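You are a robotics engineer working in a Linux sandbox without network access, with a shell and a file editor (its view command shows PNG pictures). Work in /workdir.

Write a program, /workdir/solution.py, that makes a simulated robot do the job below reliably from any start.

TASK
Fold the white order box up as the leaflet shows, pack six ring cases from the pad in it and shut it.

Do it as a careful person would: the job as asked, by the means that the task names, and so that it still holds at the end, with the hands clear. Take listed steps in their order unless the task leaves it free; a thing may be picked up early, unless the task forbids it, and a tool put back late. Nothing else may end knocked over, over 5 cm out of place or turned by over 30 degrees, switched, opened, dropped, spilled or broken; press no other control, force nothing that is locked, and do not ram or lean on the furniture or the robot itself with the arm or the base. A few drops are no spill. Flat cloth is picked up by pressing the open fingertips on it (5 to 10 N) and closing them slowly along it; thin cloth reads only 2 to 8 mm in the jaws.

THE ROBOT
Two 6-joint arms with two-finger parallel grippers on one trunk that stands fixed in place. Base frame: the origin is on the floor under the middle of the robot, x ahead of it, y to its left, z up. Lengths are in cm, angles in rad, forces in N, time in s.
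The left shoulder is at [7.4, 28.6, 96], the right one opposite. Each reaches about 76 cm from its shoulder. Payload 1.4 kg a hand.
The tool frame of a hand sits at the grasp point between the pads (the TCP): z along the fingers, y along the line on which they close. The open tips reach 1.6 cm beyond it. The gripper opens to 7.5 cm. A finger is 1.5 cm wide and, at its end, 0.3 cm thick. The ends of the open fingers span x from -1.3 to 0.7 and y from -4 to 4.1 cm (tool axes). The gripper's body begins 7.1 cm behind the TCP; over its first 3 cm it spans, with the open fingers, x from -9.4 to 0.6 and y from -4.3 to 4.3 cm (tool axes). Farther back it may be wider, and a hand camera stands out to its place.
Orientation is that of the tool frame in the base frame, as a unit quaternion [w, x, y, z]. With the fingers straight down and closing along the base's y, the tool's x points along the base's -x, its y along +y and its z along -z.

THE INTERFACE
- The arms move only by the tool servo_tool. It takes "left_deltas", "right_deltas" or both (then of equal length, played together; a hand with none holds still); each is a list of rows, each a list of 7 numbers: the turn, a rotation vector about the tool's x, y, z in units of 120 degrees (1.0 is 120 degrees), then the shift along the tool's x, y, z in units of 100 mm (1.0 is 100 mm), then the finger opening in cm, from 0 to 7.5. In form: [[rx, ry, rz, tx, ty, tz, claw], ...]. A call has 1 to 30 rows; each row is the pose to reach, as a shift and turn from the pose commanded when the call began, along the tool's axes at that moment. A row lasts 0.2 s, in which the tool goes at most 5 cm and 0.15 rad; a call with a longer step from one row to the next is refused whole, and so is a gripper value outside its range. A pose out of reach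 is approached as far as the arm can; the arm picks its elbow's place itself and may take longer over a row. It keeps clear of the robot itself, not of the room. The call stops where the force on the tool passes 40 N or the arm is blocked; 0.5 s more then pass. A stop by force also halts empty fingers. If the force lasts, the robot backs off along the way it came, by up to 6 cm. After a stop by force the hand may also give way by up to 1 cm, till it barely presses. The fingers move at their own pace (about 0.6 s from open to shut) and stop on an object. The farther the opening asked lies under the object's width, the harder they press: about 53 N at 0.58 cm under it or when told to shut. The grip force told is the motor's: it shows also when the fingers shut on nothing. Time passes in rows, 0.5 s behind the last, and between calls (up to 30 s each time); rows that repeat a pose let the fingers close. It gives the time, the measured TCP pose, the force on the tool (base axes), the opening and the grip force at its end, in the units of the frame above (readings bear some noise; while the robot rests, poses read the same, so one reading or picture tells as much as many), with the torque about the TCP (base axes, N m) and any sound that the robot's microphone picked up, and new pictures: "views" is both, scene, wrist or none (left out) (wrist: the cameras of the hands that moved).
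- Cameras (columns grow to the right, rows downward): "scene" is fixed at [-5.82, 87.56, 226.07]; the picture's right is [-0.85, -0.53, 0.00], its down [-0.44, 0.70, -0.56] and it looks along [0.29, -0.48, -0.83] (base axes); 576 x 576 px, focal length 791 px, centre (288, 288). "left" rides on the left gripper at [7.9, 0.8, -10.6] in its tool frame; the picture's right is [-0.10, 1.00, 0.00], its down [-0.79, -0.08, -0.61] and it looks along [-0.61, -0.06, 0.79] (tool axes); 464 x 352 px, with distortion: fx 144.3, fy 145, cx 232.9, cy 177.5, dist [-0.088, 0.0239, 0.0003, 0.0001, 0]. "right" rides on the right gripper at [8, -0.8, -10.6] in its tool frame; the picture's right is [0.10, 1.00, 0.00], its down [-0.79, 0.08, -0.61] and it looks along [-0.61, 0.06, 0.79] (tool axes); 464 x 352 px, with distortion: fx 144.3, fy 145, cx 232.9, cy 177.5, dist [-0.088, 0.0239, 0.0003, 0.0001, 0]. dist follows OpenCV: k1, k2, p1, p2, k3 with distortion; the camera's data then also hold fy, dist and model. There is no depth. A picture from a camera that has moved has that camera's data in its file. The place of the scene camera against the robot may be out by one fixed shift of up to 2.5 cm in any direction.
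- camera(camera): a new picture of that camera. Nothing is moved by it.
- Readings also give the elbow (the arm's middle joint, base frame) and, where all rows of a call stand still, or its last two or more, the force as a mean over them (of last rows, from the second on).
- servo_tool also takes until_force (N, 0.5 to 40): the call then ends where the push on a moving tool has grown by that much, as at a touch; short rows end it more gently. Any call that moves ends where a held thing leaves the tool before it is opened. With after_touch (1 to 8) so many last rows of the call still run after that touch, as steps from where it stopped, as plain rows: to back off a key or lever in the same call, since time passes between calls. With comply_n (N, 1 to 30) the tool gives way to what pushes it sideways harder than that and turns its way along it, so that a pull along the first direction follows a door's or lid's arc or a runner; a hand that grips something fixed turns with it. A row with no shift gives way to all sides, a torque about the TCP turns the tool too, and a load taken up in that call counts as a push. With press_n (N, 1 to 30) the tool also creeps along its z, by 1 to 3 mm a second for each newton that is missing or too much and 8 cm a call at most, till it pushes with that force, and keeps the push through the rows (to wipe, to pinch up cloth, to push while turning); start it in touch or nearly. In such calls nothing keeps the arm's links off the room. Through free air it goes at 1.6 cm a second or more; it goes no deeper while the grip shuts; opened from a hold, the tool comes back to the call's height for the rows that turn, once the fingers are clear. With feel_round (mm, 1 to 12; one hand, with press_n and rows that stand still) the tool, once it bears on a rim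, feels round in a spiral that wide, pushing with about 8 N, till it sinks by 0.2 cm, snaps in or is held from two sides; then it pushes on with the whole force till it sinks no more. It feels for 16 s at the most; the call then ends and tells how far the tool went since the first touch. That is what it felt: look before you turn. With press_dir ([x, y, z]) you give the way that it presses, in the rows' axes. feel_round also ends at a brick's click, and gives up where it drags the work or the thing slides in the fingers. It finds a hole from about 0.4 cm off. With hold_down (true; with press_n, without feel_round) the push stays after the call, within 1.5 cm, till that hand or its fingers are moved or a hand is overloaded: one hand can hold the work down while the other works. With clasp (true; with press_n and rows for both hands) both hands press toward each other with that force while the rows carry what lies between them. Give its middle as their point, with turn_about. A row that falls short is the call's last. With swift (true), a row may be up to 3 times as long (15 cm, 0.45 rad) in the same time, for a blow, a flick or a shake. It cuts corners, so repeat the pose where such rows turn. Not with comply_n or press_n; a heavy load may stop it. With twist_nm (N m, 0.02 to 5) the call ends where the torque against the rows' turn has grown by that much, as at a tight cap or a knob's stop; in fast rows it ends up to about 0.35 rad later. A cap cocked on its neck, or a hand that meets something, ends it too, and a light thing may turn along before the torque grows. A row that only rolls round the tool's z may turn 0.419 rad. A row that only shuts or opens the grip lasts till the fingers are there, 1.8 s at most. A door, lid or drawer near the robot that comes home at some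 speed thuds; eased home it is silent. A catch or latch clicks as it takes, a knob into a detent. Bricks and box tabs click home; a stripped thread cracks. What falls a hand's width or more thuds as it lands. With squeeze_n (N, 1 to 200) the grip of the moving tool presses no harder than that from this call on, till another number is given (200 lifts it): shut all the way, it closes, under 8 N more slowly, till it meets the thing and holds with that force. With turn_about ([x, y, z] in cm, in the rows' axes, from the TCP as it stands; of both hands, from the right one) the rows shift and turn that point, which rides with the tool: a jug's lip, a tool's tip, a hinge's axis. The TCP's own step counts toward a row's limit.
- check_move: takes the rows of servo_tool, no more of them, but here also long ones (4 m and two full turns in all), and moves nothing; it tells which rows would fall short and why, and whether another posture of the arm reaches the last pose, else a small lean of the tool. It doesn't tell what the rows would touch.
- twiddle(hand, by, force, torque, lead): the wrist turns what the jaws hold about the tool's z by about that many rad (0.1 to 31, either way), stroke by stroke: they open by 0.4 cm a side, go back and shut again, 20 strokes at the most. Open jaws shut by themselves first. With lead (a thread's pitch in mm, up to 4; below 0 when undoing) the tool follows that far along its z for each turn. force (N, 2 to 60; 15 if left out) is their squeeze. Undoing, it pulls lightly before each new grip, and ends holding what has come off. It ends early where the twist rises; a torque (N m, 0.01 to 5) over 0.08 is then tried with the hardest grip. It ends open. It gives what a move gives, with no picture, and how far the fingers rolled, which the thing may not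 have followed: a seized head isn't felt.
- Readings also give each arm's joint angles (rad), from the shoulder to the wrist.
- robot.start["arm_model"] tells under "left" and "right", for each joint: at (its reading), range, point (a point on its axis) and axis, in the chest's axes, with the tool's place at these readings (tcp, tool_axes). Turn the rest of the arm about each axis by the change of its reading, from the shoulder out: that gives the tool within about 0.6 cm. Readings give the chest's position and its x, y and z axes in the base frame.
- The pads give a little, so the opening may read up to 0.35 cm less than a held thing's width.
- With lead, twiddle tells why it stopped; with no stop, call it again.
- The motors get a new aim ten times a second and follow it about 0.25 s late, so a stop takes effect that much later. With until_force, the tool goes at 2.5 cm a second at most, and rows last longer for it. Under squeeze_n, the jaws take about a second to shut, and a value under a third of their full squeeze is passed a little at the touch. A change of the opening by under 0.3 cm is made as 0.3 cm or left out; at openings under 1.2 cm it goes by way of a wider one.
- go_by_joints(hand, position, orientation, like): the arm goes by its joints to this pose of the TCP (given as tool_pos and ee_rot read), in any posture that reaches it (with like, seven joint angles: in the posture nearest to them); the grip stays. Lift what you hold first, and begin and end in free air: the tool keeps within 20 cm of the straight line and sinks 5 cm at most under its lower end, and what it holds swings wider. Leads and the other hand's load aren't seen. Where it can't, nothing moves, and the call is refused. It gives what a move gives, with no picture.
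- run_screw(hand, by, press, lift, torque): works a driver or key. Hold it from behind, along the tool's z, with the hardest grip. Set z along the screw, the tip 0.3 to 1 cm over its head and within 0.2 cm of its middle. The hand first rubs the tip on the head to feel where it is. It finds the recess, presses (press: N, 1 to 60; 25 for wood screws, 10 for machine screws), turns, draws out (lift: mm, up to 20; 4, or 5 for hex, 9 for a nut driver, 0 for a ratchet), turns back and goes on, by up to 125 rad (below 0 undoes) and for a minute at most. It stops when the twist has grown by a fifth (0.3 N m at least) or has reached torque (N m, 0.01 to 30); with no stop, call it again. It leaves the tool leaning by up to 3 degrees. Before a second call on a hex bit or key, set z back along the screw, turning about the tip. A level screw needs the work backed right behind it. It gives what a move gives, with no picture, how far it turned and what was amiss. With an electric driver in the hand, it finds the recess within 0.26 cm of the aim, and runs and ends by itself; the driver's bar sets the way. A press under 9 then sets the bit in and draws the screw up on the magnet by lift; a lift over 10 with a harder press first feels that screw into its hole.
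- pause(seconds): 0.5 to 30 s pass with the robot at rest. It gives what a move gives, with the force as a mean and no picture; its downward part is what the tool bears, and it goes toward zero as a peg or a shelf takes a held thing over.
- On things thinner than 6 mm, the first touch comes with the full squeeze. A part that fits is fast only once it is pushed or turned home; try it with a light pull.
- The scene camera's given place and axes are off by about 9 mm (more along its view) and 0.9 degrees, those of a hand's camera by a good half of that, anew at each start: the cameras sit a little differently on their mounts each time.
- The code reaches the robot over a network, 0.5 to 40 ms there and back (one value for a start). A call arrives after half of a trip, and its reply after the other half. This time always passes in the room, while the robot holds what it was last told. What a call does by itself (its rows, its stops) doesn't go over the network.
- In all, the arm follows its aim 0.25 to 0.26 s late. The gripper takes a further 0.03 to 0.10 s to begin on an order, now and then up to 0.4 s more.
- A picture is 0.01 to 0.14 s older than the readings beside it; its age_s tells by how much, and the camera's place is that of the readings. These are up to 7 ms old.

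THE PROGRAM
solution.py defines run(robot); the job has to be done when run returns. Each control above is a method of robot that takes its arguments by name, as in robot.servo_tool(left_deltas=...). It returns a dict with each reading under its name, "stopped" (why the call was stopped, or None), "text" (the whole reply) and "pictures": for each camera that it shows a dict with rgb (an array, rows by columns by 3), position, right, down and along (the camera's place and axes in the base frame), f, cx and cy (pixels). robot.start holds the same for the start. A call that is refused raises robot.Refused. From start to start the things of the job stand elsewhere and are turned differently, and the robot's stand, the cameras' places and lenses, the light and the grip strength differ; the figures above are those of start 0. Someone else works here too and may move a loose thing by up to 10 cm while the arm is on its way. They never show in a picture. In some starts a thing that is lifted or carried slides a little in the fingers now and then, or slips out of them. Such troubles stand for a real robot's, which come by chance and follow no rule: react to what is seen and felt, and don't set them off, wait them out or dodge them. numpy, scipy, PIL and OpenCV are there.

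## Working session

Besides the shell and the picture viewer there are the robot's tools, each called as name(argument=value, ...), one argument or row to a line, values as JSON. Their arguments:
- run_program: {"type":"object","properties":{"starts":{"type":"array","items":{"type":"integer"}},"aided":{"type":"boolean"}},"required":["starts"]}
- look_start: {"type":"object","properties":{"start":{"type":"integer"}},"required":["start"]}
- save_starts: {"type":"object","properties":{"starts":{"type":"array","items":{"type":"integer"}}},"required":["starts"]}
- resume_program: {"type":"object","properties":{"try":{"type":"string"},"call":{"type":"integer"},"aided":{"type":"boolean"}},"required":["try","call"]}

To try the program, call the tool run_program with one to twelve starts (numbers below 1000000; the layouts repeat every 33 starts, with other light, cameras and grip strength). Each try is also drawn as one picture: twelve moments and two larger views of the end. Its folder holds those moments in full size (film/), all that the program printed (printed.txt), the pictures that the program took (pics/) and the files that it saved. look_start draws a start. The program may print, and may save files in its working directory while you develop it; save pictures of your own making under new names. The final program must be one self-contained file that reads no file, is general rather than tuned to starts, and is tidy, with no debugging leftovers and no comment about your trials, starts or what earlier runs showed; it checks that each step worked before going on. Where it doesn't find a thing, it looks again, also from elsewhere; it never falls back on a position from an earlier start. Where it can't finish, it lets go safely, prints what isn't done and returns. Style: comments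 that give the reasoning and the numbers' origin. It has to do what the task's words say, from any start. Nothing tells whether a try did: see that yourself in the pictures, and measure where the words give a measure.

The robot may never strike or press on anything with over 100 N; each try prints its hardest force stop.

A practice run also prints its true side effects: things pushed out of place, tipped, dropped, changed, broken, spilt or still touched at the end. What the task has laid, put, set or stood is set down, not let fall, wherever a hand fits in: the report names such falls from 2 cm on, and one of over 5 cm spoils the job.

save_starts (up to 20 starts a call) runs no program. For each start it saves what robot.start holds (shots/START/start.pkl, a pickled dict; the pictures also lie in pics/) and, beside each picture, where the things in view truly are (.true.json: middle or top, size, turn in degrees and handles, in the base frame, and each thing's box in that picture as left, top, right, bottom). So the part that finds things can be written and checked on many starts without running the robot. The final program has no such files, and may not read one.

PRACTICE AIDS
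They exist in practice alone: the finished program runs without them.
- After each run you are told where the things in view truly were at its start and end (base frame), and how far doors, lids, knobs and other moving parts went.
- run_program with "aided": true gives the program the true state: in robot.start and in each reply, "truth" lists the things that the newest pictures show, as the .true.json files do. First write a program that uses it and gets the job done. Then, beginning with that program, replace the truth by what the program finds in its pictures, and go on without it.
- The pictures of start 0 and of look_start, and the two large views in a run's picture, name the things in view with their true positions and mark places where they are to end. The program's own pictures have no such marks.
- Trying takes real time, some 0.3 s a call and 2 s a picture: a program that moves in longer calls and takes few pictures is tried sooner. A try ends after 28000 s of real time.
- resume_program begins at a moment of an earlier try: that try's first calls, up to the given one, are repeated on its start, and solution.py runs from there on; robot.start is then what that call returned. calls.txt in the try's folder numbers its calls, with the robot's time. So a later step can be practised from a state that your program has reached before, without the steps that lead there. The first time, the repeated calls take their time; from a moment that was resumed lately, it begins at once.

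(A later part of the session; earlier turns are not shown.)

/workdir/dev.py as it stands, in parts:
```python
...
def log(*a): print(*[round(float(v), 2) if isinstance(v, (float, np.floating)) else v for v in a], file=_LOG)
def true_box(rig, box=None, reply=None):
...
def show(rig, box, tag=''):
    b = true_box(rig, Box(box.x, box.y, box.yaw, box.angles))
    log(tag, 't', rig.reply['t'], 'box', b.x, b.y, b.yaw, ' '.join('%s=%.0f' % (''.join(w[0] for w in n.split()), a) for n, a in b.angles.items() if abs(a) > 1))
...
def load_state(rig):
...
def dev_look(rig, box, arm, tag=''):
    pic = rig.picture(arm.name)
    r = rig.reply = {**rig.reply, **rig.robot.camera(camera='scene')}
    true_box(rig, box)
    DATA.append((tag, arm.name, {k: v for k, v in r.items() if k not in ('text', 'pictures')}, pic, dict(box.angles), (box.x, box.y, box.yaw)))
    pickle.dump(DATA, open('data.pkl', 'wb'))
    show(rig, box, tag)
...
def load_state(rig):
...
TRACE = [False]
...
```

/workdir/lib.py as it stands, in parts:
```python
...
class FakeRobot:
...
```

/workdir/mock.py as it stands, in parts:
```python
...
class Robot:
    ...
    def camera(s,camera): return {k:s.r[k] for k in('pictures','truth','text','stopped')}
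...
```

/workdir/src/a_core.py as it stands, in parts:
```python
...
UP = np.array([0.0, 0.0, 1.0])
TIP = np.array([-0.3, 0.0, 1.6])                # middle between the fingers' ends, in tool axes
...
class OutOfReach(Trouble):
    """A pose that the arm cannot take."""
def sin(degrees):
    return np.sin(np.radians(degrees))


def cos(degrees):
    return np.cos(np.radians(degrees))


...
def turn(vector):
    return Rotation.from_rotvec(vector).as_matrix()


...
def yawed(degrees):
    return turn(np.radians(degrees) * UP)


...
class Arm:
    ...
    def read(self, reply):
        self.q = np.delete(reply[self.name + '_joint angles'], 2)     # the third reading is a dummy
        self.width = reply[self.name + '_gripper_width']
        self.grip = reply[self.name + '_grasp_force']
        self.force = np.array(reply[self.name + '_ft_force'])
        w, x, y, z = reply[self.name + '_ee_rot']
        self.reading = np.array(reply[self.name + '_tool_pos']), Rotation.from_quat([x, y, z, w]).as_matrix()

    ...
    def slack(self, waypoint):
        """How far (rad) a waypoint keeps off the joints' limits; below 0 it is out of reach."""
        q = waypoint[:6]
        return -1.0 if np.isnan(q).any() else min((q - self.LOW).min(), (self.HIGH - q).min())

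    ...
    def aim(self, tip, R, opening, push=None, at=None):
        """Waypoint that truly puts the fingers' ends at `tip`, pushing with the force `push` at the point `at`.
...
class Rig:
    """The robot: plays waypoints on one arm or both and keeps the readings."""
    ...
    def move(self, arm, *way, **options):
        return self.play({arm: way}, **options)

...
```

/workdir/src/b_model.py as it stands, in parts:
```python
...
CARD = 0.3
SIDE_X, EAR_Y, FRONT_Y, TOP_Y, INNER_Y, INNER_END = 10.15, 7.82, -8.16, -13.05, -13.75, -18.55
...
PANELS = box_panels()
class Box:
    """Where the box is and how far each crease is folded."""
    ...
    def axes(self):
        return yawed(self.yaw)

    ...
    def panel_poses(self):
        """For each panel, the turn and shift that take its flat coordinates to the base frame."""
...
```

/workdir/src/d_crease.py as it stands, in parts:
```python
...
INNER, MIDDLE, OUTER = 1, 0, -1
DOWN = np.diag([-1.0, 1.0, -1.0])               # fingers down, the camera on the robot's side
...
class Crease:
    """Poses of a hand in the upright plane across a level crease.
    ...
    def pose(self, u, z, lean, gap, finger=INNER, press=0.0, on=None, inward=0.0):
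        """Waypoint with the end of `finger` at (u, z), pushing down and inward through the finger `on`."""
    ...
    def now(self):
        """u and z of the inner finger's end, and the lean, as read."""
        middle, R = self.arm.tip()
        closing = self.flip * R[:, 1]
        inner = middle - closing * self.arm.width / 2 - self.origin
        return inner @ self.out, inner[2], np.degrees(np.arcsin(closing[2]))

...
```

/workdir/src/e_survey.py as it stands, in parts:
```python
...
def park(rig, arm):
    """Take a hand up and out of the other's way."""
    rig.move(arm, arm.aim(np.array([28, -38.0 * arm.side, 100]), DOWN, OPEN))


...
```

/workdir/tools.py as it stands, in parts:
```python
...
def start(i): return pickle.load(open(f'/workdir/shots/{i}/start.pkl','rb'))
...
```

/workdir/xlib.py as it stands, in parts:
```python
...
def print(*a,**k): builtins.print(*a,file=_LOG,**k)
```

```bash
cd /workdir && cat src/c_vis.py src/e_survey.py mock.py mk.sh lib.py
```

```text
# -------------------------------------------------------------------------------------------- seeing

class View:
    """A picture with its camera; a hand camera's pose follows the arm's calibration."""

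    def __init__(self, picture, arm=None):
        self.data, self.arm = picture, arm
        self.rgb = np.asarray(picture['rgb'])
        u, _, v = np.linalg.svd(np.column_stack([picture['right'], picture['down'], picture['along']]))
        self.R, self.p = u @ v, np.array(picture['position'], float)
        if arm:
            p, R = arm.reading
            self.q = arm.q
            self.on_tool = R.T @ self.R, R.T @ (self.p - p)
            self.R, self.p = self.placed(arm.offsets, arm.shift, arm.mount)

    def placed(self, offsets, shift, mount):
        p, R, _ = self.arm.forward(self.q + offsets)
        return R @ turn(mount[:3]) @ self.on_tool[0], p + shift + R @ (self.on_tool[1] + mount[3:])

    def pixels(self, local):
        """Pixel coordinates of points given in the camera's axes."""
        depth = np.maximum(local[..., 2], 1e-3)
        x, y = local[..., 0] / depth, local[..., 1] / depth
        if 'dist' in self.data:
            k1, k2, p1, p2, _ = self.data['dist']
            r2 = np.minimum(x * x + y * y, 9)
            s = 1 + k1 * r2 + k2 * r2 * r2
            x, y = x * s + 2 * p1 * x * y + p2 * (r2 + 2 * x * x), y * s + p1 * (r2 + 2 * y * y) + 2 * p2 * x * y
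        d = self.data                           # the given centre counts from a pixel's corner
        return np.stack([d['f'] * x + d['cx'], d.get('fy', d['f']) * y + d['cy']], -1) - 0.5

    def project(self, points):
        return self.pixels((points - self.p) @ self.R)


def sample(image, uv):
    uv = uv.astype(np.float32)
    return cv2.remap(image, uv[..., 0], uv[..., 1], cv2.INTER_LINEAR, borderMode=cv2.BORDER_REPLICATE)


def flat_outline(step=0.5):
    """Points on the flat blank's rim, with their outward normals."""
    points, normals = [], []
    for *_, outline in PANELS.values():
        for a, b in zip(outline, np.roll(outline, -1, 0)):
            n = int(np.linalg.norm(b - a) / step)
            if n:
                normal = unit([b[1] - a[1], a[0] - b[0]])
                p = a + (b - a) * ((np.arange(n) + 0.5) / n)[:, None]
                free = ~np.any([within(other, p + gap * normal)
                                for *_, other in PANELS.values() for gap in (0.1, 0.6, 1.2)], 0)
                points += [[*xy, CARD] for xy in p[free]]
                normals += [[*normal, 0]] * free.sum()
    return np.array(points), np.array(normals)


RIM, RIM_NORMALS = flat_outline()


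def fit_flat(view, box, spans=(22, 16, 12, 8, 6, 4, 3, 2, 2)):
    """The camera's pose in box axes, from the flat blank's rim; None if the rim doesn't fit."""
    Rc, pc = box.axes.T @ view.R, box.local(view.p)
    grey = cv2.GaussianBlur(view.rgb.astype(np.float32)[:, :, [0, 2]].mean(2), (0, 0), 0.7)
    white = np.percentile(grey, 90)
    for span in spans:
        def seen(points, x=np.zeros(6)):
            return view.pixels((points - pc - x[3:]) @ Rc @ turn(x[:3]))

        uv = seen(RIM)
        along = seen(RIM + 0.05 * np.cross(RIM_NORMALS, UP)) - uv
        normal = np.c_[along[:, 1], -along[:, 0]] / (np.linalg.norm(along, axis=1)[:, None] + 1e-9)
        normal *= np.sign(((seen(RIM + 0.05 * RIM_NORMALS) - uv) * normal).sum(1))[:, None]
        s = np.arange(-span - 1.5, span + 1.6, 0.25)
        profile = sample(grey, uv[:, None] + normal[:, None] * s[None, :, None])
        drop = profile[:, :-4] - profile[:, 4:]
        k, i = np.argmax(drop[:, 4:-4], 1) + 4, np.arange(len(uv))
        a, b, c = drop[i, k - 1], drop[i, k], drop[i, k + 1]
        found = uv + normal * (s[2:-2][k] + 0.25 * np.clip(0.5 * (a - c) / (a - 2 * b + c - 1e-6), -1, 1))[:, None]
        good = ((((RIM - pc) @ Rc)[:, 2] > 2) & (uv > 3).all(1) & (uv < np.array(grey.shape[::-1]) - 4).all(1)
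                & (b > 0.04 * white) & (profile.min(1) > 0.3 * white))
        if good.sum() < 40:
            return None

        def misfit(x):
            return ((seen(RIM[good], x) - found[good]) * normal[good]).sum(1)

        x = np.zeros(6)
        for round_ in range(5):
            r = misfit(x)
            J = np.column_stack([(misfit(x + e * 1e-4) - r) / 1e-4 for e in np.eye(6)])
            weight = 1 / (1 + (r / max(0.4, span / 4 / (1 + round_))) ** 2)
            x -= np.linalg.solve(J.T @ (J * weight[:, None]) + np.diag([100] * 3 + [0.1] * 3), J.T @ (weight * r))
        error = np.median(abs(misfit(x)))
        Rc, pc = Rc @ turn(x[:3]), pc + x[3:]
    return (Rc, pc) if error < 0.25 and good.sum() > 90 else None


def calibrate(rig, box, sightings, touches=(), anchor=None):
    """Fit both arms' errors and the blank's place.

    sightings: (view, camera pose in box axes); touches: (arm, joint angles with the fingers' ends on the blank).
    """
    home = np.array([0, 0.3, 1.6, 1.24, np.pi / 2, 0])        # fingers down in front of the shoulder
    spread = np.r_[np.radians([0.5, 0.4, 1, 4, 2, 3]), [np.inf] * 3, np.radians([0.4] * 3), [0.5] * 3]

    def misfit(x):
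        guess, r = Box(*x[30:]), []
        for view, (Rc, pc) in sightings:
            own = x[:15] if view.arm is rig.left else x[15:30]
            R, p = view.placed(own[:6], own[6:9], own[9:])
            r += [turn_of(R @ (guess.axes @ Rc).T) / np.radians(0.25), (p - guess.at(*pc)) / 0.1]
        for arm, q in touches:
            own = x[:15] if arm is rig.left else x[15:30]
            p, R, _ = arm.forward(q + own[:6])
            r += [[((p + own[6:9] + R @ TIP)[2] - TABLE - CARD) / 0.03]]
        for arm, own in zip(rig.arms, (x[:15], x[15:30])):
            # The readings are within some millimetres at the fingers, however far the hand is turned.
            r += [own / spread, (arm.forward(home + own[:6])[0] + own[6:9] - arm.forward(home)[0]) / 0.4]
        if anchor is not None:
            r += [(x[30:] - anchor) / [.03, .03, .3]]
        return np.concatenate(r)

    x = np.concatenate([np.r_[arm.offsets, arm.shift, arm.mount] for arm in rig.arms] + [[box.x, box.y, box.yaw]])
    fit = least_squares(misfit, x, loss='soft_l1', f_scale=1.5, x_scale='jac', max_nfev=15)
    x = fit.x
    for arm, own in zip(rig.arms, (x[:15], x[15:30])):
        arm.offsets, arm.shift, arm.mount = own[:6], own[6:9], own[9:]
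    box.x, box.y, box.yaw = x[30:]
    return fit.fun[:6 * len(sightings)].reshape(-1, 6)


def view_pose(arm, target, distance, heading, pitch=0.0, slant=0.0):
    """Waypoint from which the hand's camera looks at `target`; heading 0 looks away from the shoulder."""
    away = np.degrees(np.arctan2(*(target - arm.root)[1::-1]))
    R = yawed(away) @ turn(np.radians([slant, -pitch, 0])) @ yawed(heading) @ DOWN
    return arm.aim(target - R @ (distance * CAMERA_AXIS + CAMERA - TIP), R, OPEN)


def park(rig, arm):
    """Take a hand up and out of the other's way."""
    rig.move(arm, arm.aim(np.array([28, -38.0 * arm.side, 100]), DOWN, OPEN))


def survey_poses(arm, box, count):
    """Waypoints that show the blank from as different wrist postures as the arm allows."""
    options = []
    for Y, distance, heading, pitch, slant in product((-10, 0, 10), (26, 31, 36), (-80, -40, 0, 40, 80),
                                                      (-15, 0, 20), (-20, 0, 20)):
        w = view_pose(arm, box.at(-3, Y), distance, heading, pitch, slant)
        if arm.slack(w) > 0.1:
            tip = arm.tip(w)[0]
            X, Y, z = box.local(tip)            # low over the blank, or on the robot's side of it
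            if 8 < z < 20 and tip[0] > 28 and X < 8 and Y < 20:
                options.append(w)
    options = np.array(options)
    chosen = [np.argmin(abs(options[:, 4:6] - [np.pi / 2, 0]).sum(1))]
    while len(chosen) < count:
        apart = np.linalg.norm((options[:, None, :6] - options[chosen, :6]) * [1, 1, 1, 1.5, 1.5, 0.6], axis=2)
        chosen.append(np.argmax(apart.min(1)))
    return sorted(options[chosen], key=lambda w: w[5])


def survey(rig, box, anchor=None):
    sightings, touches = [], []
    for arm, count in ((rig.right, 6), (rig.left, 7)):
        park(rig, rig.left if arm is rig.right else rig.right)
        for w in survey_poses(arm, box, count):
            rig.move(arm, w)
            view = View(rig.picture(arm.name), arm)
            found = fit_flat(view, box)
            log('survey', arm.name, w, box.local(arm.tip()[0]).round(0), found is not None)
            if found:
                sightings.append((view, found))
                if sum(v.arm is arm for v, _ in sightings) == 1:
                    calibrate(rig, box, sightings, touches, anchor)
        calibrate(rig, box, sightings, touches, anchor)
        spots = [box.at(X, Y, CARD) for X, Y in ((-5, 0), (-7, -12), (-7, -16.5), (-12.5, -11))]
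        poses = [(spot, yawed(np.degrees(np.arctan2(*(spot - arm.root)[1::-1]))) @ turn([0, -np.radians(lean), 0]) @ DOWN)
                 for lean in (0, 15, 30) for spot in spots]
        for spot, R in poses:
            if arm.slack(arm.aim(spot + 6 * UP, R, 0)) > 0.03:
                rig.move(arm, *[arm.aim(spot + z * UP, R, 0) for z in (6, 3, 1.5, 0.8, 0.3)],
                         *[arm.aim(spot, R, 0, -f * UP) for f in (0, 4, 8, 10, 10)])
                log('touch', arm.name, box.local(arm.tip()[0]), box.local(spot), R[2, 2], arm.force)
                if R[2, 2] < -0.99:
                    touches.append((arm, arm.q))
                rig.move(arm, arm.aim(spot + 2 * UP, R, 0), arm.aim(spot + 8 * UP, R, OPEN))
                break
    r = calibrate(rig, box, sightings, touches, anchor)
    log('residuals', abs(r).max(0), len(sightings))
    for arm in rig.arms:
        log(arm.name, np.degrees(arm.offsets), arm.shift, np.degrees(arm.mount[:3]), arm.mount[3:])
"""kinematic mock: python3 mock.py START -> catches python errors"""
import sys, os, copy, numpy as np, importlib.util
sys.path.insert(0,'/workdir')
import tools
from scipy.spatial.transform import Rotation as Rot
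os.makedirs('/workdir/tmp/mock',exist_ok=True); os.chdir('/workdir/tmp/mock')
spec=importlib.util.spec_from_file_location('sol','/workdir/solution.py'); S=importlib.util.module_from_spec(spec); spec.loader.exec_module(S)
class Refused(Exception): pass
class Robot:
    Refused=Refused
    def __init__(s,i):
        s.start=tools.start(i); s.start['truth']=tools.truth(i); s.r=dict(s.start); s.arm={h:S.Arm(h,s.start) for h in('left','right')}
        s.r['stopped']=None; s.r['text']=''; s.calls=0
    def servo_tool(s,**k):
        s.calls+=1; n=0
        for h in('left','right'):
            if h+'_deltas' in k:
                a=s.arm[h]; p0,R0,_=a.forward(a.q); rows=np.array(k[h+'_deltas']); assert 1<=len(rows)<=30 and np.isfinite(rows).all(); n=len(rows)
                pl,Rl=p0,R0
                for r in rows:
                    p=p0+R0@r[3:6]*10; R=R0@S.turn(r[:3]*np.radians(120))
                    assert np.linalg.norm(p-pl)<=5 and np.linalg.norm(S.turn_of(Rl.T@R))<=.15,'step'
                    pl,Rl=p,R
                a.q=a.inverse(p,R); s.r[h+'_joint angles']=list(np.insert(a.q,2,0)); s.r[h+'_tool_pos']=list(p); q=Rot.from_matrix(R).as_quat(); s.r[h+'_ee_rot']=[q[3],*q[:3]]; s.r[h+'_gripper_width']=r[6]
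        s.r['t']=round(s.r['t']+n*.2+.5,1)
        return dict(s.r)
    def camera(s,camera): return {k:s.r[k] for k in('pictures','truth','text','stopped')}
    def pause(s,seconds): return dict(s.r)
for i in map(int,sys.argv[1:]):
    R=Robot(i); S.run(R); print(i,'calls',R.calls,'t',R.r['t'])
#!/bin/bash
# dev build: library + dev hooks + experiment
cat src/[a-y]_*.py dev.py $1 > solution.py; python3 -m py_compile solution.py
import sys, importlib.util, glob, os, numpy as np
sys.path.insert(0,'/workdir')
import tools
src=''.join(open(f).read() for f in sorted(glob.glob('/workdir/src/[a-y]_*.py')))
exec(src)
def log(*a): print(*a)
class FakeRobot:
    def __init__(s,i=0): s.start=tools.start(i)
```

```bash
cd /workdir && cat tools.py sheet.py && ls runs | tail -12 && cat runs/044_start0/log.txt | head -60; ls runs/044_start0 runs/044_start0/film; python3 -c "
import json;d=json.load(open('shots/0/pics/000_scene.true.json'));
for t in (d if isinstance(d,list) else d.get('things',d)): print(t)"
```

```text
import json,pickle,numpy as np,cv2
np.set_printoptions(precision=2, suppress=True, linewidth=200)
def truth(i):
    T=[]
    for c in ['scene','left','right']:
        for t in json.load(open(f'/workdir/shots/{i}/pics/000_{c}.true.json'))['things']:
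            if not any(u['name']==t['name'] and u.get('centre')==t.get('centre') for u in T): T.append(t)
    return T
def start(i): return pickle.load(open(f'/workdir/shots/{i}/start.pkl','rb'))
def loadpic(path):
    d=json.load(open(path.replace('.png','.json')))
    d={k:(np.array(v) if isinstance(v,list) else v) for k,v in d.items()}
    d['rgb']=cv2.imread(path)[:,:,::-1].copy(); return d
def proj(pic,P):
    R=np.array([pic['right'],pic['down'],pic['along']]); q=(P-pic['position'])@R.T
    x=q[...,0]/q[...,2]; y=q[...,1]/q[...,2]
    if 'dist' in pic:
        k1,k2,p1,p2,k3=pic['dist']; r2=x*x+y*y; s=1+k1*r2+k2*r2**2+k3*r2**3
        x,y=x*s+2*p1*x*y+p2*(r2+2*x*x), y*s+p1*(r2+2*y*y)+2*p2*x*y
    return np.stack([pic['f']*x+pic['cx'],pic.get('fy',pic['f'])*y+pic['cy']],-1)
import sys,cv2,numpy as np,glob,os
def sheet(files,cols=3,w=640,out='/workdir/tmp/a.png',crop=None):
    ims=[]
    for f in files:
        im=cv2.imread(f) if isinstance(f,str) else f
        if crop: im=im[crop[1]:crop[3],crop[0]:crop[2]]
        im=cv2.resize(im,(w,int(im.shape[0]*w/im.shape[1])),interpolation=cv2.INTER_CUBIC if w>im.shape[1] else cv2.INTER_AREA)
        if isinstance(f,str): cv2.putText(im,os.path.basename(f)[:-4],(3,14),0,.5,(0,255,255),1)
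        ims.append(im)
    rows=[]
    for i in range(0,len(ims),cols):
        r=ims[i:i+cols]; h=max(x.shape[0] for x in r)
        r=[np.pad(x,((0,h-x.shape[0]),(0,0),(0,0))) for x in r]+[np.zeros((h,w,3),np.uint8)]*(cols-len(r))
        rows.append(np.hstack(r))
    cv2.imwrite(out,np.vstack(rows))
if __name__=='__main__':
    run=sorted(glob.glob(f'/workdir/runs/{sys.argv[1]}*'))[-1]
    cols,w=int(sys.argv[2]),int(sys.argv[3]); a=sys.argv[4:]; crop=None
    if a[0].startswith('c='): crop=[int(v) for v in a[0][2:].split(',')]; a=a[1:]
    fs=[]
    for p in a: fs+=sorted(glob.glob(f'{run}/pics/{p}*.png'))
    sheet(fs,cols,w,crop=crop)
041_start29
041_start3
041_start6
042_start0
042_start23
042_start29
042_start6
043_start0
043_start23
043_start6
044_start0
045_start0
state from /workdir/runs/043_start0/state.pkl
start t 76.7 box 48.6 14.1 -2.0 ls=59 lbe=1
     [-4.11 -0.12  1.  ] w 6.47 cmd 6.5 g 0.1 F [-2.   0.5 19.2] ang 63.2 moved -0.3 True
     [-4.35 -0.01  4.26] w 5.62 cmd 5.69 g 0.1 F [-5.3 -0.3 20. ] ang 76.7 moved -0.3 True
     [-4.5  -0.02 15.05] w 5.18 cmd 5.26 g 0.0 F [-6.8  1.7 19.7] ang 92.0 moved -0.3 True
     [-4.55 -0.07 25.89] w 4.77 cmd 4.67 g 0.0 F [-8.4  1.8 20.3] ang 104.2 moved -0.3 True
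     [-5.19 -0.12 32.02] w 3.66 cmd 3.84 g 0.1 F [-13.7   2.2  22. ] ang 121.2 moved -0.8 True
     [-5.55 -0.09 31.16] w 3.26 cmd 3.14 g 0.0 F [-8.9  2.8 23.8] ang 129.2 moved -1.01 True
     [-5.12 -0.05 29.15] w 2.63 cmd 2.54 g 4.5 F [ 0.6 -1.4 20.3] ang 137.6 moved -1.11 True
     [-4.29 -0.02 25.17] w 2.18 cmd 2.18 g 4.5 F [-1.3  0.4 18.8] ang 137.8 moved -1.11 True
     [-4.29 -0.02 25.17] w 2.18 cmd 2.18 g 5.0 F [-0.3  0.7 19.9] ang 137.8 moved -1.11 True
     [-4.29 -0.02 25.17] w 2.18 cmd 2.18 g 4.6 F [-1.   1.1 18.5] ang 137.8 moved -1.11 True
     [-4.29 -0.02 25.17] w 2.18 cmd 2.18 g 4.4 F [-1.4  0.  19.2] ang 137.8 moved -1.11 True
     [-4.29 -0.02 25.17] w 2.18 cmd 2.18 g 4.6 F [-1.  -0.2 20. ] ang 137.8 moved -1.11 True
  V 4.39 160 34 [-4.29 -0.02 25.17] 2.18 4.6
V t 94.0 box 50.3 13.7 -2.0 ls=80
  V 5.83 160 34 [-9.45  0.67 22.95] 4.62 0.2
V t 101.9 box 57.5 12.4 -4.0 ls=80
runs/044_start0:
calls.txt
data.pkl
film
film.png
log.txt
pics
printed.txt
solution.py

runs/044_start0/film:
00_0s.png
01_12s.png
02_18s.png
03_28s.png
04_42s.png
05_52s.png
06_70s.png
07_76s.png
08_77s.png
09_87s.png
10_94s.png
11_102s.png
{'name': 'white order box', 'centre': [51.7, 14.9, 75.1], 'size': [20.3, 16.3, 0.3], 'yaw': 22.0, 'tilt': 0, 'foot_top_z': [75.0, 75.3], 'box': [184, 277, 289, 352]}
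{'name': 'ring case', 'centre': [52.5, -34.9, 76.9], 'size': [4.0, 4.0, 2.6], 'yaw': 126.0, 'tilt': 0, 'foot_top_z': [75.6, 78.2], 'box': [335, 153, 352, 161]}
{'name': 'white order box inside', 'top': [51.6, 15.0, 75.3], 'size': [17.6, 12.6], 'yaw': 22.0}
{'name': 'ring case', 'centre': [59.1, -29.5, 76.9], 'size': [4.0, 4.0, 2.6], 'yaw': 134.0, 'tilt': 0, 'foot_top_z': [75.6, 78.2], 'box': [300, 156, 320, 177]}
{'name': 'ring case', 'centre': [65.6, -24.1, 76.9], 'size': [4.0, 4.0, 2.6], 'yaw': 132.0, 'tilt': 0, 'foot_top_z': [75.6, 78.2], 'box': [266, 160, 285, 180]}
{'name': 'ring case', 'centre': [60.5, -17.9, 76.9], 'size': [4.0, 4.0, 2.6], 'yaw': 125.0, 'tilt': 0, 'foot_top_z': [75.6, 78.2], 'box': [272, 184, 289, 204]}
{'name': 'ring case', 'centre': [47.4, -28.7, 76.9], 'size': [4.0, 4.0, 2.6], 'yaw': 133.0, 'tilt': 0, 'foot_top_z': [75.6, 78.2]}
{'name': 'ring case', 'centre': [54.0, -23.3, 76.9], 'size': [4.0, 4.0, 2.6], 'yaw': 130.0, 'tilt': 0, 'foot_top_z': [75.6, 78.2], 'box': [306, 181, 324, 201]}
{'name': 'white order box left side', 'centre': [40.0, 10.2, 75.1], 'moves': 'turns', 'axis': [-0.37, 0.93, 0.0], 'pivot': [42.3, 11.1, 75.1], 'now': 0.0, 'shut_open': [90.0, 0.0], 'box': [277, 290, 310, 354]}
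{'name': 'white order box left back ear', 'centre': [36.0, 20.0, 75.1], 'handles': [[36.2, 22.3, 75.1]], 'moves': 'turns', 'axis': [0.93, 0.37, 0.0], 'pivot': [37.0, 17.4, 75.1], 'now': 0.0, 'shut_open': [90.0, 0.0], 'box': [274, 350, 299, 376]}
{'name': 'white order box left front ear', 'centre': [44.0, 0.2, 75.1], 'handles': [[45.8, -1.5, 75.1]], 'moves': 'turns', 'axis': [-0.93, -0.37, 0.0], 'pivot': [42.8, 2.9, 75.1], 'now': -0.0, 'shut_open': [90.0, 0.0], 'box': [290, 268, 312, 292]}
{'name': 'white order box left lid wing', 'centre': [33.1, 30.1, 75.1], 'handles': [[31.3, 30.6, 75.1]], 'moves': 'turns', 'axis': [-0.37, 0.93, 0.0], 'pivot': [34.9, 30.5, 75.1], 'now': 0.0, 'shut_open': [90.0, 0.0], 'box': [259, 374, 286, 436]}
{'name': 'white order box front wall', 'centre': [55.6, 5.0, 75.1], 'moves': 'turns', 'axis': [-0.93, -0.37, 0.0], 'pivot': [54.7, 7.3, 75.1], 'now': -0.0, 'shut_open': [90.0, 0.0], 'box': [201, 259, 293, 289]}
{'name': 'white order box back wall', 'centre': [47.7, 24.7, 75.1], 'moves': 'turns', 'axis': [0.93, 0.37, 0.0], 'pivot': [48.6, 22.5, 75.1], 'now': -0.0, 'shut_open': [90.0, 0.0], 'box': [179, 338, 277, 372]}
{'name': 'pink mould half', 'centre': [47.5, -45.0, 75.8], 'size': [4.8, 7.3, 1.6], 'yaw': -84.0, 'tilt': 0, 'foot_top_z': [75.0, 76.6], 'box': [363, 135, 397, 160]}
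{'name': 'white order box wall top', 'centre': [56.7, 2.4, 75.1], 'moves': 'turns', 'axis': [-0.93, -0.37, 0.0], 'pivot': [56.6, 2.8, 75.1], 'now': 0.0, 'shut_open': [90.0, 0.0], 'box': [207, 257, 292, 271]}
```

View /workdir/start0/pics/000_scene.png

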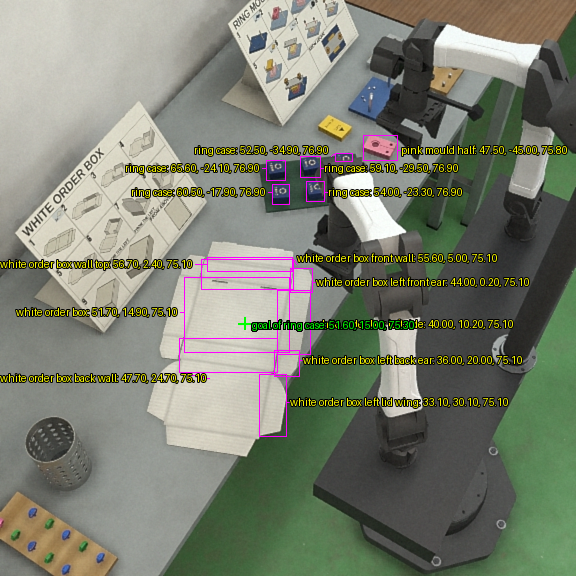

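```bash
cd /workdir && for s in 0 6 23; do echo == $s; grep -v '^survey\|^  ' runs/043_start$s/log.txt | cut -c1-150 | tail -22; tail -1 runs/043_start$s/calls.txt | cut -c1-100; done; ls tmp
```

```text
== 0
moved t 55.6 box 48.4 14.0 -1.0 ls=50
move by left side flip 1 to 46.5 14.0 t 56.5 box 48.4 14.0 -1.0 ls=50
moved t 65.0 box 48.1 14.1 -1.0 ls=50
left side flip 1 along -5 lean 38 t 65.9 box 48.1 14.1 -1.0 ls=50
left side flip 1 along -5 lean 38 t 76.7 box 48.6 14.1 -2.0 ls=59 lbe=1
left side flip 1 along -5 lean 38 t 86.9 box 48.6 14.1 -2.0 ls=71 lfe=-1 lbe=-1
left side flip 1 along -5 lean 38 t 97.0 box 48.5 14.1 -2.0 ls=76
left side flip 1 along -5 lean 38 t 106.8 box 48.4 14.2 -2.0 ls=79
left side flip 1 along -5 lean 38 t 116.6 box 48.3 14.2 -2.0 ls=80
left side flip 1 along -5 lean 38 t 126.3 box 48.3 14.2 -2.0 ls=80
left side flip 1 along -5 lean 38 t 135.9 box 48.2 14.2 -2.0 ls=80
move by left side flip 1 to 41.5 14.0 t 145.6 box 48.1 14.3 -2.0 ls=81
moved t 155.1 box 41.4 13.8 -1.0 ls=81
right side flip 1 along 0 lean 40 t 160.4 box 41.4 13.8 -1.0 ls=81 rlw=1
right side flip 1 along 0 lean 40 t 169.6 box 41.0 13.8 -1.0 ls=81 rs=12 rlw=1
right side flip 1 along 0 lean 40 t 181.2 box 41.2 14.2 -3.0 ls=80 rs=65 rlw=1
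right side flip 1 along 0 lean 40 t 191.4 box 41.0 14.3 -3.0 ls=80 rs=74
right side flip 1 along 0 lean 40 t 201.3 box 40.7 14.2 -4.0 ls=80 rs=78
right side flip 1 along 0 lean 40 t 211.2 box 40.5 14.2 -4.0 ls=80 rs=80
right side flip 1 along 0 lean 40 t 220.2 box 39.3 14.3 -6.0 ls=80 rs=81
right side flip 1 along 0 lean 40 t 231.0 box 37.2 14.6 -9.0 ls=80 rs=82
END calls
168 240.9 s servo_tool
== 6
left side flip 1 along 0 lean 32 t 114.1 box 45.8 26.9 3.0 ls=82
left side flip 1 along 0 lean 32 t 123.9 box 46.0 27.0 3.0 ls=83
left side flip 1 along 0 lean 32 t 133.7 box 46.2 27.0 4.0 ls=84 lfe=-2 lbe=-2
move by left side flip 1 to 41.5 26.4 t 134.7 box 46.2 27.0 4.0 ls=84 lfe=-2 lbe=-2
moved t 144.5 box 43.4 26.7 2.0 ls=84 lfe=-2 lbe=-2
move by left side flip 1 to 41.5 26.4 t 145.6 box 43.4 26.7 2.0 ls=84 lfe=-2 lbe=-2
moved t 154.6 box 43.1 26.6 1.0 ls=84 lfe=-2 lbe=-2
move by left side flip 1 to 41.5 26.4 t 155.7 box 43.1 26.6 1.0 ls=84 lfe=-2 lbe=-2
moved t 164.3 box 43.1 26.6 1.0 ls=84 lfe=-2 lbe=-2
move by left side flip 1 to 41.5 26.4 t 165.4 box 43.1 26.6 1.0 ls=84 lfe=-2 lbe=-2
moved t 174.1 box 43.0 26.5 1.0 ls=84 lfe=-2 lbe=-2
move by left side flip 1 to 41.5 26.4 t 175.1 box 43.0 26.5 1.0 ls=84 lfe=-2 lbe=-2
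moved t 182.3 box 41.5 26.4 1.0 ls=84 lfe=-2 lbe=-2
right side flip -1 along 0 lean 40 t 184.3 box 41.5 26.4 1.0 ls=84 lfe=-2 lbe=-2
right side flip -1 along 0 lean 40 t 193.8 box 41.1 26.5 1.0 ls=84 lfe=-2 lbe=-2 rs=12
right side flip -1 along 0 lean 40 t 205.5 box 40.7 26.2 2.0 ls=84 lfe=-2 lbe=-2 rs=64
right side flip -1 along 0 lean 40 t 217.2 box 38.9 26.3 1.0 ls=84 lfe=-2 lbe=-2 rs=74
right side flip 1 along 0 lean 40 t 232.9 box 36.8 26.4 0.0 ls=84 lfe=-2 lbe=-2 rs=80
right side flip 1 along 0 lean 40 t 244.0 box 36.1 26.4 -1.0 ls=83 lfe=-2 lbe=-2 rs=82 rfe=-1 rbe=-1
right side flip 1 along 0 lean 40 t 252.2 box 34.5 26.5 -2.0 ls=83 lfe=-2 lbe=-2 rs=82 rfe=-1 rbe=-1
right side flip 1 along 0 lean 40 t 260.7 box 32.2 26.8 -3.0 ls=83 lfe=-2 lbe=-2 rs=82 rfe=-1 rbe=-1
END calls
197 270.9 s servo_tool
== 23
moved t 55.2 box 43.4 14.1 -1.0 ls=49
move by left side flip 1 to 41.5 14.0 t 56.0 box 43.4 14.1 -1.0 ls=49
moved t 64.5 box 43.4 14.0 0.0 ls=49
left side flip 1 along -5 lean 34 t 65.3 box 43.4 14.0 0.0 ls=49
left side flip 1 along -5 lean 34 t 76.0 box 43.9 14.0 0.0 ls=62
left side flip 1 along -5 lean 32 t 86.2 box 43.8 14.0 0.0 ls=71 lfe=-1 lbe=-1
left side flip 1 along -5 lean 32 t 96.2 box 43.8 14.0 0.0 ls=76
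left side flip 1 along -5 lean 32 t 106.0 box 43.8 14.0 0.0 ls=78
left side flip 1 along -5 lean 32 t 115.7 box 43.7 14.0 0.0 ls=79
left side flip 1 along -5 lean 32 t 125.3 box 43.6 14.0 0.0 ls=80
left side flip 1 along -5 lean 32 t 134.9 box 43.6 14.0 0.0 ls=80
move by left side flip 1 to 41.5 14.0 t 144.5 box 43.6 13.9 0.0 ls=80
moved t 153.1 box 41.5 13.7 0.0 ls=80
right side flip -1 along 5 lean 40 t 155.2 box 41.5 13.7 0.0 ls=80
right side flip -1 along 5 lean 40 t 164.9 box 41.1 13.7 0.0 ls=80 rs=13
right side flip -1 along 5 lean 40 t 175.0 box 40.5 13.7 0.0 ls=80 rs=64
right side flip -1 along 0 lean 40 t 179.1 box 40.1 13.7 0.0 ls=80 rs=55
right side flip -1 along 5 lean 40 t 190.8 box 37.9 14.1 -3.0 ls=80 rs=25
right side flip -1 along 5 lean 40 t 202.4 box 35.9 14.3 -4.0 ls=80 rs=59
right side flip 1 along 0 lean 40 t 218.6 box 32.9 14.3 -3.0 ls=80 rs=72
right side flip 1 along 0 lean 40 t 228.7 box 32.2 14.3 -4.0 ls=79 rs=80
END calls
166 237.5 s servo_tool
a.png
b.png
cal.pkl
mock
t10.py
tpl.npy
```

```bash
cd /workdir && cat > src/f_tray.py <<'EOF'


# ---------------------------------------------------------------------------------------------- tray

def hand_axes(plate, lean=0.0, toward=0.0):
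    """Fingers down with their broad side toward the azimuth `plate`, the body leaning to the azimuth `toward`."""
    return turn(np.radians(lean) * np.array([-sin(toward), cos(toward), 0])) @ yawed(plate) @ DOWN


def reaching(arm, points, plate, least=0):
    """Hand axes that reach all the points, leaning back to the shoulder no more than that takes."""
    home = np.degrees(np.arctan2(*(arm.root - np.mean(points, 0))[1::-1]))
    for lean in range(least, 50, 5):
        for twist in (0, 10, -10, 20, -20, 30, -30):
            R = hand_axes(plate + twist, lean, home)
            if min(arm.slack(arm.aim(p, R, 0)) for p in points) > 0.05:
                return R
    raise OutOfReach(f'the {arm.name} hand cannot reach')


class Hold:
    """One hand's shut fingers press the card on the table while the other hand works."""

    def __init__(self, rig, arm, spot, R, force=16.0):
        self.rig, self.arm, self.spot, self.R, self.force = rig, arm, spot, R, force

    def above(self, *heights):
        return [self.arm.aim(self.spot + z * UP, self.R, 0) for z in heights]

    def pressing(self, *shares):
        return [self.arm.aim(self.spot, self.R, 0, -share * self.force * UP) for share in shares]

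    def __enter__(self):
        self.rig.move(self.arm, *self.above(10, 10, 6, 3, 1.5, 0.8, 0.3), *self.pressing(0, 0.3, 0.6, 1, 1))
        return self

    def __exit__(self, *trouble):
        self.rig.move(self.arm, *self.pressing(0.5, 0), *self.above(1, 4, 10))


def fold_ear(rig, arm, box, name, top=150):
    """Sweep an ear round with the shut fingertips, which reach 1.5 cm below its upper edge."""
    sx, sy = np.sign(PANELS[name][3][0])

    def behind(angle):
        R, t = Box(box.x, box.y, box.yaw, box.angles | {name: angle}).panel_poses()[name]
        return R @ [sx * (SIDE_X + 3.2), sy * (EAR_Y + 3.3), -0.5] + t

    first = box.angles[name] - 30
    path = [behind(a) for a in np.r_[np.arange(first, top, 12), [top] * 10, top - 15, top - 30, 0.6 * top, 0.6 * top - 20]]
    path = [path[0] + z * UP for z in (7, 7, 3)] + path + [path[-1] + z * UP for z in (3, 7)]
    R = reaching(arm, path, box.yaw + sy * 90, 10)
    return rig.move(arm, *[arm.aim(p, R, 0) for p in path])


def front_crease(arm, box, poses):
    """The front wall's crease with the least slant of the hand at which all the poses are in reach."""
    for slant in range(0, 45, 5):
        for along in (0, -3):
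            c = Crease(arm, box, 'front wall', -1, along, slant)
            way = poses(c)
            if min(map(arm.slack, way)) > 0.05:
                return c, way
    raise OutOfReach('the front wall is out of reach')


def raise_front(rig, arm, box):
    """Lift the free edge of the front strip on the outer pad and carry it up and over."""
    def poses(c):
        L = c.width

        def at(u, z, press=0.0, inward=0.0):
            return c.pose(u, z, -35, 4, OUTER, press, None, inward)

        way = [at(L + 1.2, z) for z in (9, 9, 5, 2.5, 1.2, 0.6)] + [at(L + 1.2, 0.2, press) for press in (2, 5)]
        way += [at(L + 0.6, 0.2, 5), at(L, 0.2, 5, 3), at(L, 0.2, 4, 6), at(L, 0.2, 2, 8)]
        for a in (2, 5, 9, 14, 20):
            way += [at((L - a / 30) * cos(a), 0.2 + (L - a / 30) * sin(a), 0, 8 - a / 4)]
        way += [at(r * cos(a), r * sin(a)) for a, r in zip(np.linspace(28, 106, 12), np.linspace(L - 1.2, 7.1, 12))]
        return way + [way[-1]] * 8 + [at(u, 7) for u in (0, 2, 4, 6)] + [at(7, 11)]

    c, way = front_crease(arm, box, poses)
    log('raise', c.slant, c.along)
    return trace(rig, c, way, 3)


def roll_front(rig, arm, box):
    """Back the front wall with the outer fingertip and turn the inner wall over and down with the inner one."""
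    def poses(c):
        def at(u, z, lean, gap):
            return c.pose(u, z, lean, gap, OUTER)

        way = [at(9, z, -60, 4.3) for z in (9, 9, 5)] + [at(u, 2.8, -60, 4.3) for u in (8, 6, 4.5, 3.2, 2, 1, 0.3)]
        way += [at(0.2, z, lean, gap) for z, lean, gap in
                ((2.8, -52, 4.3), (2.8, -44, 4.3), (2.8, -36, 4.3), (2.8, -28, 4.2), (2.8, -20, 4.0), (2.7, -13, 3.6),
                 (2.5, -7, 3.0), (2.3, -3, 2.4), (2.1, 0, 1.8), (2, 0, 1.3), *[(2, 0, 0.6)] * 5)]
        return way + [c.pose(-0.35, z, 0, gap, MIDDLE) for z, gap in ((2, 2), (2, 3), (5, 3), (9, 3))]

    c, way = front_crease(arm, box, poses)
    log('roll', c.slant, c.along)
    return trace(rig, c, way, 2)
EOF
cat >> dev.py <<'EOF'
def brief(box): return ' '.join('%s=%.0f' % (''.join(w[0] for w in n.split()), a) for n, a in box.angles.items() if abs(a) > 1)
def trace(rig, c, way, n=1, **k):
    if not TRACE[0]: return rig.move(c.arm, *way, **k)
    for i in range(0, len(way), n):
        ok = rig.move(c.arm, *way[i:i + n], **k)
        b = true_box(rig, Box(c.box.x, c.box.y, c.box.yaw, c.box.angles))
        ch = Box(0, 0, 0, {k: v for k, v in b.angles.items() if abs(v - c.box.angles[k]) > 1})
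        log('    ', np.array(c.now()).round(1), 'w', c.arm.width, 'g', c.arm.grip, 'F', c.arm.force.round(0), brief(ch), 'mv', (b.at(0, 0) - c.box.at(0, 0))[:2].round(1), '' if ok else rig.reply['text'][:150], 'SOUND' * ('click' in rig.reply['text']))
        if not ok: return False
    return True
def dev_resume(rig, box):
    """all three cameras; tells which panels the truth lacks"""
    more = load_state(rig)
    for n in ('left', 'right'): r = rig.robot.camera(camera=n)
    rig.reply = {**rig.reply, 'truth': r.get('truth', [])}
    true_box(rig, box)
    names = [t['name'][16:] for t in rig.reply['truth']]
    log('missing', [n for n in PANELS if n not in names and n != 'floor'])
    show(rig, box, 'resume')
    return more
def sync(rig, box, tag=''):
    true_box(rig, box); show(rig, box, tag)
    if rig.reply.get('stopped') or 'short' in rig.reply['text'] or 'out of reach' in rig.reply['text']: log('   !!', rig.reply['text'][:250])
EOF
cat > exp20.py <<'EOF'

def run(robot):
    rig = Rig(robot); box = Box(0, 0, 0); L, R = rig.left, rig.right
    dev_resume(rig, box)
    park(rig, L)
    spot = box.at(-2, -16, CARD)
    with Hold(rig, R, spot, reaching(R, [spot, spot + 10 * UP], 0, 20)):
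        for name in ('left back ear', 'right back ear'):
            fold_ear(rig, L, box, name); sync(rig, box, name)
    park(rig, R)
    with Hold(rig, L, box.at(0, 18, CARD), hand_axes(box.yaw - 90, 15, box.yaw + 90)):
        for name in ('left front ear', 'right front ear'):
            fold_ear(rig, R, box, name); sync(rig, box, name)
    dev_look(rig, box, R, 'ears')
EOF
./mk.sh exp20.py && python3 - <<'EOF'
import re
s=open('/workdir/mock.py').read()
if 'POSE' not in s:
    s=s.replace("s.r['stopped']=None;","""
        if 'POSE' in os.environ:
            x,y,yaw,side=map(float,os.environ['POSE'].split(','))
            for t in s.start['truth']:
                if t['name']=='white order box': t['centre'][:2]=x,y; t['yaw']=yaw
                if t['name'].endswith(' side'): t['now']=side
        s.r['stopped']=None;""")
    open('/workdir/mock.py','w').write(s)
EOF
POSE=40.5,14.2,-4,80 python3 mock.py 0; POSE=41.5,26.4,0,80 python3 mock.py 6; cat tmp/mock/log.txt | cut -c1-200; grep -n ' 21[01]\.' runs/043_start0/calls.txt
```

```text
state from /workdir/runs/043_start6/state.pkl
missing ['front wall', 'wall top', 'inner wall', 'back wall', 'lid', 'lid flap', 'left side', 'left back ear', 'left lid wing', 'right side', 'right front ear', 'right back ear', 'right lid wing']
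resume t 0.0 box 41.5 26.4 0.0 
left back ear t 17.6 box 41.5 26.4 0.0 
right back ear t 26.6 box 41.5 26.4 0.0 
147:147 210.3 s servo_tool
148:148 211.2 s servo_tool
149:149 211.2 s camera
150:150 211.2 s cameraTraceback (most recent call last):
  File "/workdir/mock.py", line 36, in <module>
    R=Robot(i); S.run(R); print(i,'calls',R.calls,'t',R.r['t'])
                ~~~~~^^^
  File "/workdir/solution.py", line 874, in run
    fold_ear(rig, R, box, name); sync(rig, box, name)
    ~~~~~~~~^^^^^^^^^^^^^^^^^^^
  File "/workdir/solution.py", line 720, in fold_ear
    R = reaching(arm, path, box.yaw + sy * 90, 10)
  File "/workdir/solution.py", line 686, in reaching
    raise OutOfReach(f'the {arm.name} hand cannot reach')
sol.OutOfReach: the right hand cannot reach
Traceback (most recent call last):
  File "/workdir/mock.py", line 36, in <module>
    R=Robot(i); S.run(R); print(i,'calls',R.calls,'t',R.r['t'])
                ~~~~~^^^
  File "/workdir/solution.py", line 874, in run
    fold_ear(rig, R, box, name); sync(rig, box, name)
    ~~~~~~~~^^^^^^^^^^^^^^^^^^^
  File "/workdir/solution.py", line 720, in fold_ear
    R = reaching(arm, path, box.yaw + sy * 90, 10)
  File "/workdir/solution.py", line 686, in reaching
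    raise OutOfReach(f'the {arm.name} hand cannot reach')
sol.OutOfReach: the right hand cannot reach
```

```bash
cd /workdir && cat > tmp/t.py <<'EOF'
exec(open('/workdir/lib.py').read())
rig=Rig(FakeRobot(0)); arm=rig.right
np.set_printoptions(precision=2,suppress=True,linewidth=200)
for p in ([28,3,79],[28,3,86],[34,10,79],[53,2,79],[53,2,86],[49,9,79],[54,15,86],[49,22,79],[28,15,79]):
    p=np.array(p,float); home=np.degrees(np.arctan2(*(arm.root-p)[1::-1]))
    print(p, round(home+180))
    for plate in (-90,-70,-60,-50):
        print('  ',plate,[round(float(arm.slack(arm.aim(p,hand_axes(plate,l,home),0))),2) for l in (0,10,20,30,40)], arm.aim(p,hand_axes(plate,20,home),0)[:6])
EOF
python3 tmp/t.py | head -60
```

```text
[28.  3. 79.] 56
   -90 [-0.43, -0.43, -0.42, -0.42, -0.43] [0.91 0.35 2.31 0.14 1.55 2.48]
   -70 [-0.06, -0.05, -0.05, -0.05, -0.05] [0.88 0.37 2.26 0.17 1.53 2.11]
   -60 [0.13, 0.13, 0.14, 0.14, 0.13] [0.87 0.38 2.23 0.19 1.53 1.92]
   -50 [0.31, 0.31, 0.32, 0.32, 0.31] [0.86 0.39 2.2  0.21 1.53 1.74]
[28.  3. 86.] 56
   -90 [-0.43, -0.43, -0.42, -0.42, -0.43] [0.91 0.16 2.2  0.44 1.55 2.48]
   -70 [-0.06, -0.05, -0.05, -0.05, -0.05] [0.88 0.19 2.15 0.46 1.53 2.11]
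   -60 [0.13, 0.13, 0.14, 0.14, 0.13] [0.87 0.21 2.12 0.47 1.53 1.92]
   -50 [0.31, 0.31, 0.32, 0.32, 0.31] [0.86 0.22 2.08 0.49 1.53 1.74]
[34. 10. 79.] 55
   -90 [-0.42, -0.42, -0.42, -0.42, -0.42] [0.9  0.61 1.87 0.31 1.55 2.47]
   -70 [-0.05, -0.05, -0.04, -0.05, -0.05] [0.88 0.64 1.81 0.35 1.54 2.1 ]
   -60 [0.13, 0.13, 0.14, 0.14, 0.13] [0.87 0.65 1.77 0.37 1.54 1.92]
   -50 [0.31, 0.31, 0.32, 0.31, 0.31] [0.87 0.67 1.74 0.39 1.54 1.74]
[53.  2. 79.] 34
   -90 [-1.0, -0.04, -0.04, -0.05, -0.05] [0.53 0.91 1.3  0.58 1.55 2.1 ]
   -70 [-1.0, 0.26, 0.31, 0.31, 0.31] [0.52 0.96 1.2  0.64 1.54 1.74]
   -60 [-1.0, 0.12, 0.49, 0.49, 0.48] [0.52 0.98 1.14 0.67 1.54 1.57]
   -50 [-1.0, -1.0, 0.62, 0.66, 0.66] [0.52 1.01 1.07 0.71 1.54 1.4 ]
[53.  2. 86.] 34
   -90 [-1.0, -0.04, -0.04, -0.05, -0.05] [0.53 0.82 1.18 0.79 1.55 2.1 ]
   -70 [-1.0, -1.0, 0.31, 0.31, 0.31] [0.52 0.88 1.06 0.86 1.54 1.74]
   -60 [-1.0, -1.0, 0.49, 0.49, 0.48] [0.52 0.91 0.99 0.89 1.54 1.57]
   -50 [-1.0, -1.0, 0.46, 0.66, 0.66] [0.52 0.95 0.91 0.94 1.54 1.4 ]
[49.  9. 79.] 42
   -90 [-1.0, -0.19, -0.19, -0.19, -0.2] [0.68 0.94 1.25 0.6  1.55 2.25]
   -70 [-1.0, 0.14, 0.17, 0.17, 0.16] [0.66 0.99 1.14 0.66 1.55 1.89]
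   -60 [-1.0, -0.09, 0.35, 0.35, 0.34] [0.66 1.02 1.08 0.7  1.54 1.71]
   -50 [-1.0, -1.0, 0.52, 0.52, 0.52] [0.66 1.05 1.01 0.73 1.54 1.53]
[54. 15. 86.] 43
   -90 [-1.0, -1.0, -1.0, -0.22, -0.22] [nan nan nan nan nan nan]
   -70 [-1.0, -1.0, -1.0, 0.1, 0.14] [nan nan nan nan nan nan]
   -60 [-1.0, -1.0, -1.0, -1.0, 0.32] [nan nan nan nan nan nan]
   -50 [-1.0, -1.0, -1.0, -1.0, 0.49] [nan nan nan nan nan nan]
[49. 22. 79.] 50
   -90 [-1.0, -1.0, -1.0, -0.35, -0.35] [nan nan nan nan nan nan]
   -70 [-1.0, -1.0, -1.0, 0.01, 0.01] [nan nan nan nan nan nan]
   -60 [-1.0, -1.0, -1.0, -1.0, 0.19] [nan nan nan nan nan nan]
   -50 [-1.0, -1.0, -1.0, -1.0, 0.36] [nan nan nan nan nan nan]
[28. 15. 79.] 64
   -90 [-0.59, -0.59, -0.59, -0.59, -0.59] [1.07 0.64 1.82 0.33 1.56 2.65]
   -70 [-0.22, -0.21, -0.21, -0.21, -0.22] [1.04 0.66 1.77 0.36 1.55 2.27]
   -60 [-0.03, -0.03, -0.03, -0.03, -0.03] [1.03 0.68 1.74 0.38 1.54 2.09]
   -50 [0.15, 0.15, 0.15, 0.15, 0.15] [1.03 0.69 1.7  0.4  1.54 1.91]
```

```bash
cd /workdir && python3 - <<'EOF'
s=open('src/f_tray.py').read()
a=s.index('def reaching'); b=s.index('class Hold')
s=s[:a]+'''def reaching(arm, points, least):
    """Hand axes that reach all the points, leaning back to the shoulder by `least` or what more it takes."""
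    away = np.degrees(np.arctan2(*(np.mean(points, 0) - arm.root)[1::-1]))
    for lean in range(least, 55, 5):
        R = hand_axes(away, -lean, away)
        if min(arm.slack(arm.aim(p, R, 0)) for p in points) > 0.1:
            return R
    raise OutOfReach(f'the {arm.name} hand cannot reach')


'''+s[b:]
a=s.index('def fold_ear'); b=s.index('def front_crease')
s=s[:a]+'''def fold_ear(rig, arm, box, name, top=150):
    """Sweep an ear round with the shut fingertips, which reach 1.5 cm below its upper edge."""
    sx, sy = np.sign(PANELS[name][3][0])
    angles = np.r_[np.arange(box.angles[name] - 20, top, 12), [top] * 10, np.linspace(top, 0.6 * top - 15, 5)]
    poses = [Box(box.x, box.y, box.yaw, box.angles | {name: a}).panel_poses()[name] for a in angles]
    spots = [R @ [sx * (SIDE_X + 3.2), sy * (EAR_Y + 3.4), 0] + t for R, t in poses]
    R = reaching(arm, [spot + z * UP for spot in spots for z in (0, 7)], 25)
    edges = FINGER_EDGES @ R.T
    outline = FINGER_ENDS @ R.T + edges * 1.5 / edges[:, 2:]     # of the fingers, at the height of the ear's edge
    path = []
    for spot, (face, _) in zip(spots, poses):
        normal = face[:, 2]
        along = np.cross(normal, UP)
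        path += [spot - normal * (outline @ normal).max() - along * (outline @ along).mean()]
    path = [path[0] + z * UP for z in (7, 7, 3)] + path + [path[-1] + z * UP for z in (3, 7)]
    return rig.move(arm, *[arm.aim(p, R, 0) for p in path])


'''+s[b:]
s=s.replace('''def hand_axes(''','''# The shut fingers form a wedge: the corners of its end (from TIP) and the edges that run up from them, in tool axes.
FINGER_ENDS = np.array([[x, y, 0] for x in (0.8, -0.6) for y in (0.3, -0.3)])
FINGER_EDGES = np.array([[x, y, -1] for x in (0, -1.1) for y in (0.27, -0.27)])


def hand_axes(''',1)
open('src/f_tray.py','w').write(s)
EOF
sed -i 's/10 \* UP\], 0, 20)/10 * UP], 20)/' exp20.py; ./mk.sh exp20.py; POSE=40.5,14.2,-4,80 python3 mock.py 0; POSE=41.5,26.4,0,80 python3 mock.py 6
```

```text
0 calls 14 t 54.8Traceback (most recent call last):
  File "/workdir/mock.py", line 36, in <module>
    R=Robot(i); S.run(R); print(i,'calls',R.calls,'t',R.r['t'])
                ~~~~~^^^
  File "/workdir/solution.py", line 881, in run
    fold_ear(rig, R, box, name); sync(rig, box, name)
    ~~~~~~~~^^^^^^^^^^^^^^^^^^^
  File "/workdir/solution.py", line 719, in fold_ear
    R = reaching(arm, [spot + z * UP for spot in spots for z in (0, 7)], 25)
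  File "/workdir/solution.py", line 690, in reaching
    raise OutOfReach(f'the {arm.name} hand cannot reach')
sol.OutOfReach: the right hand cannot reach
```

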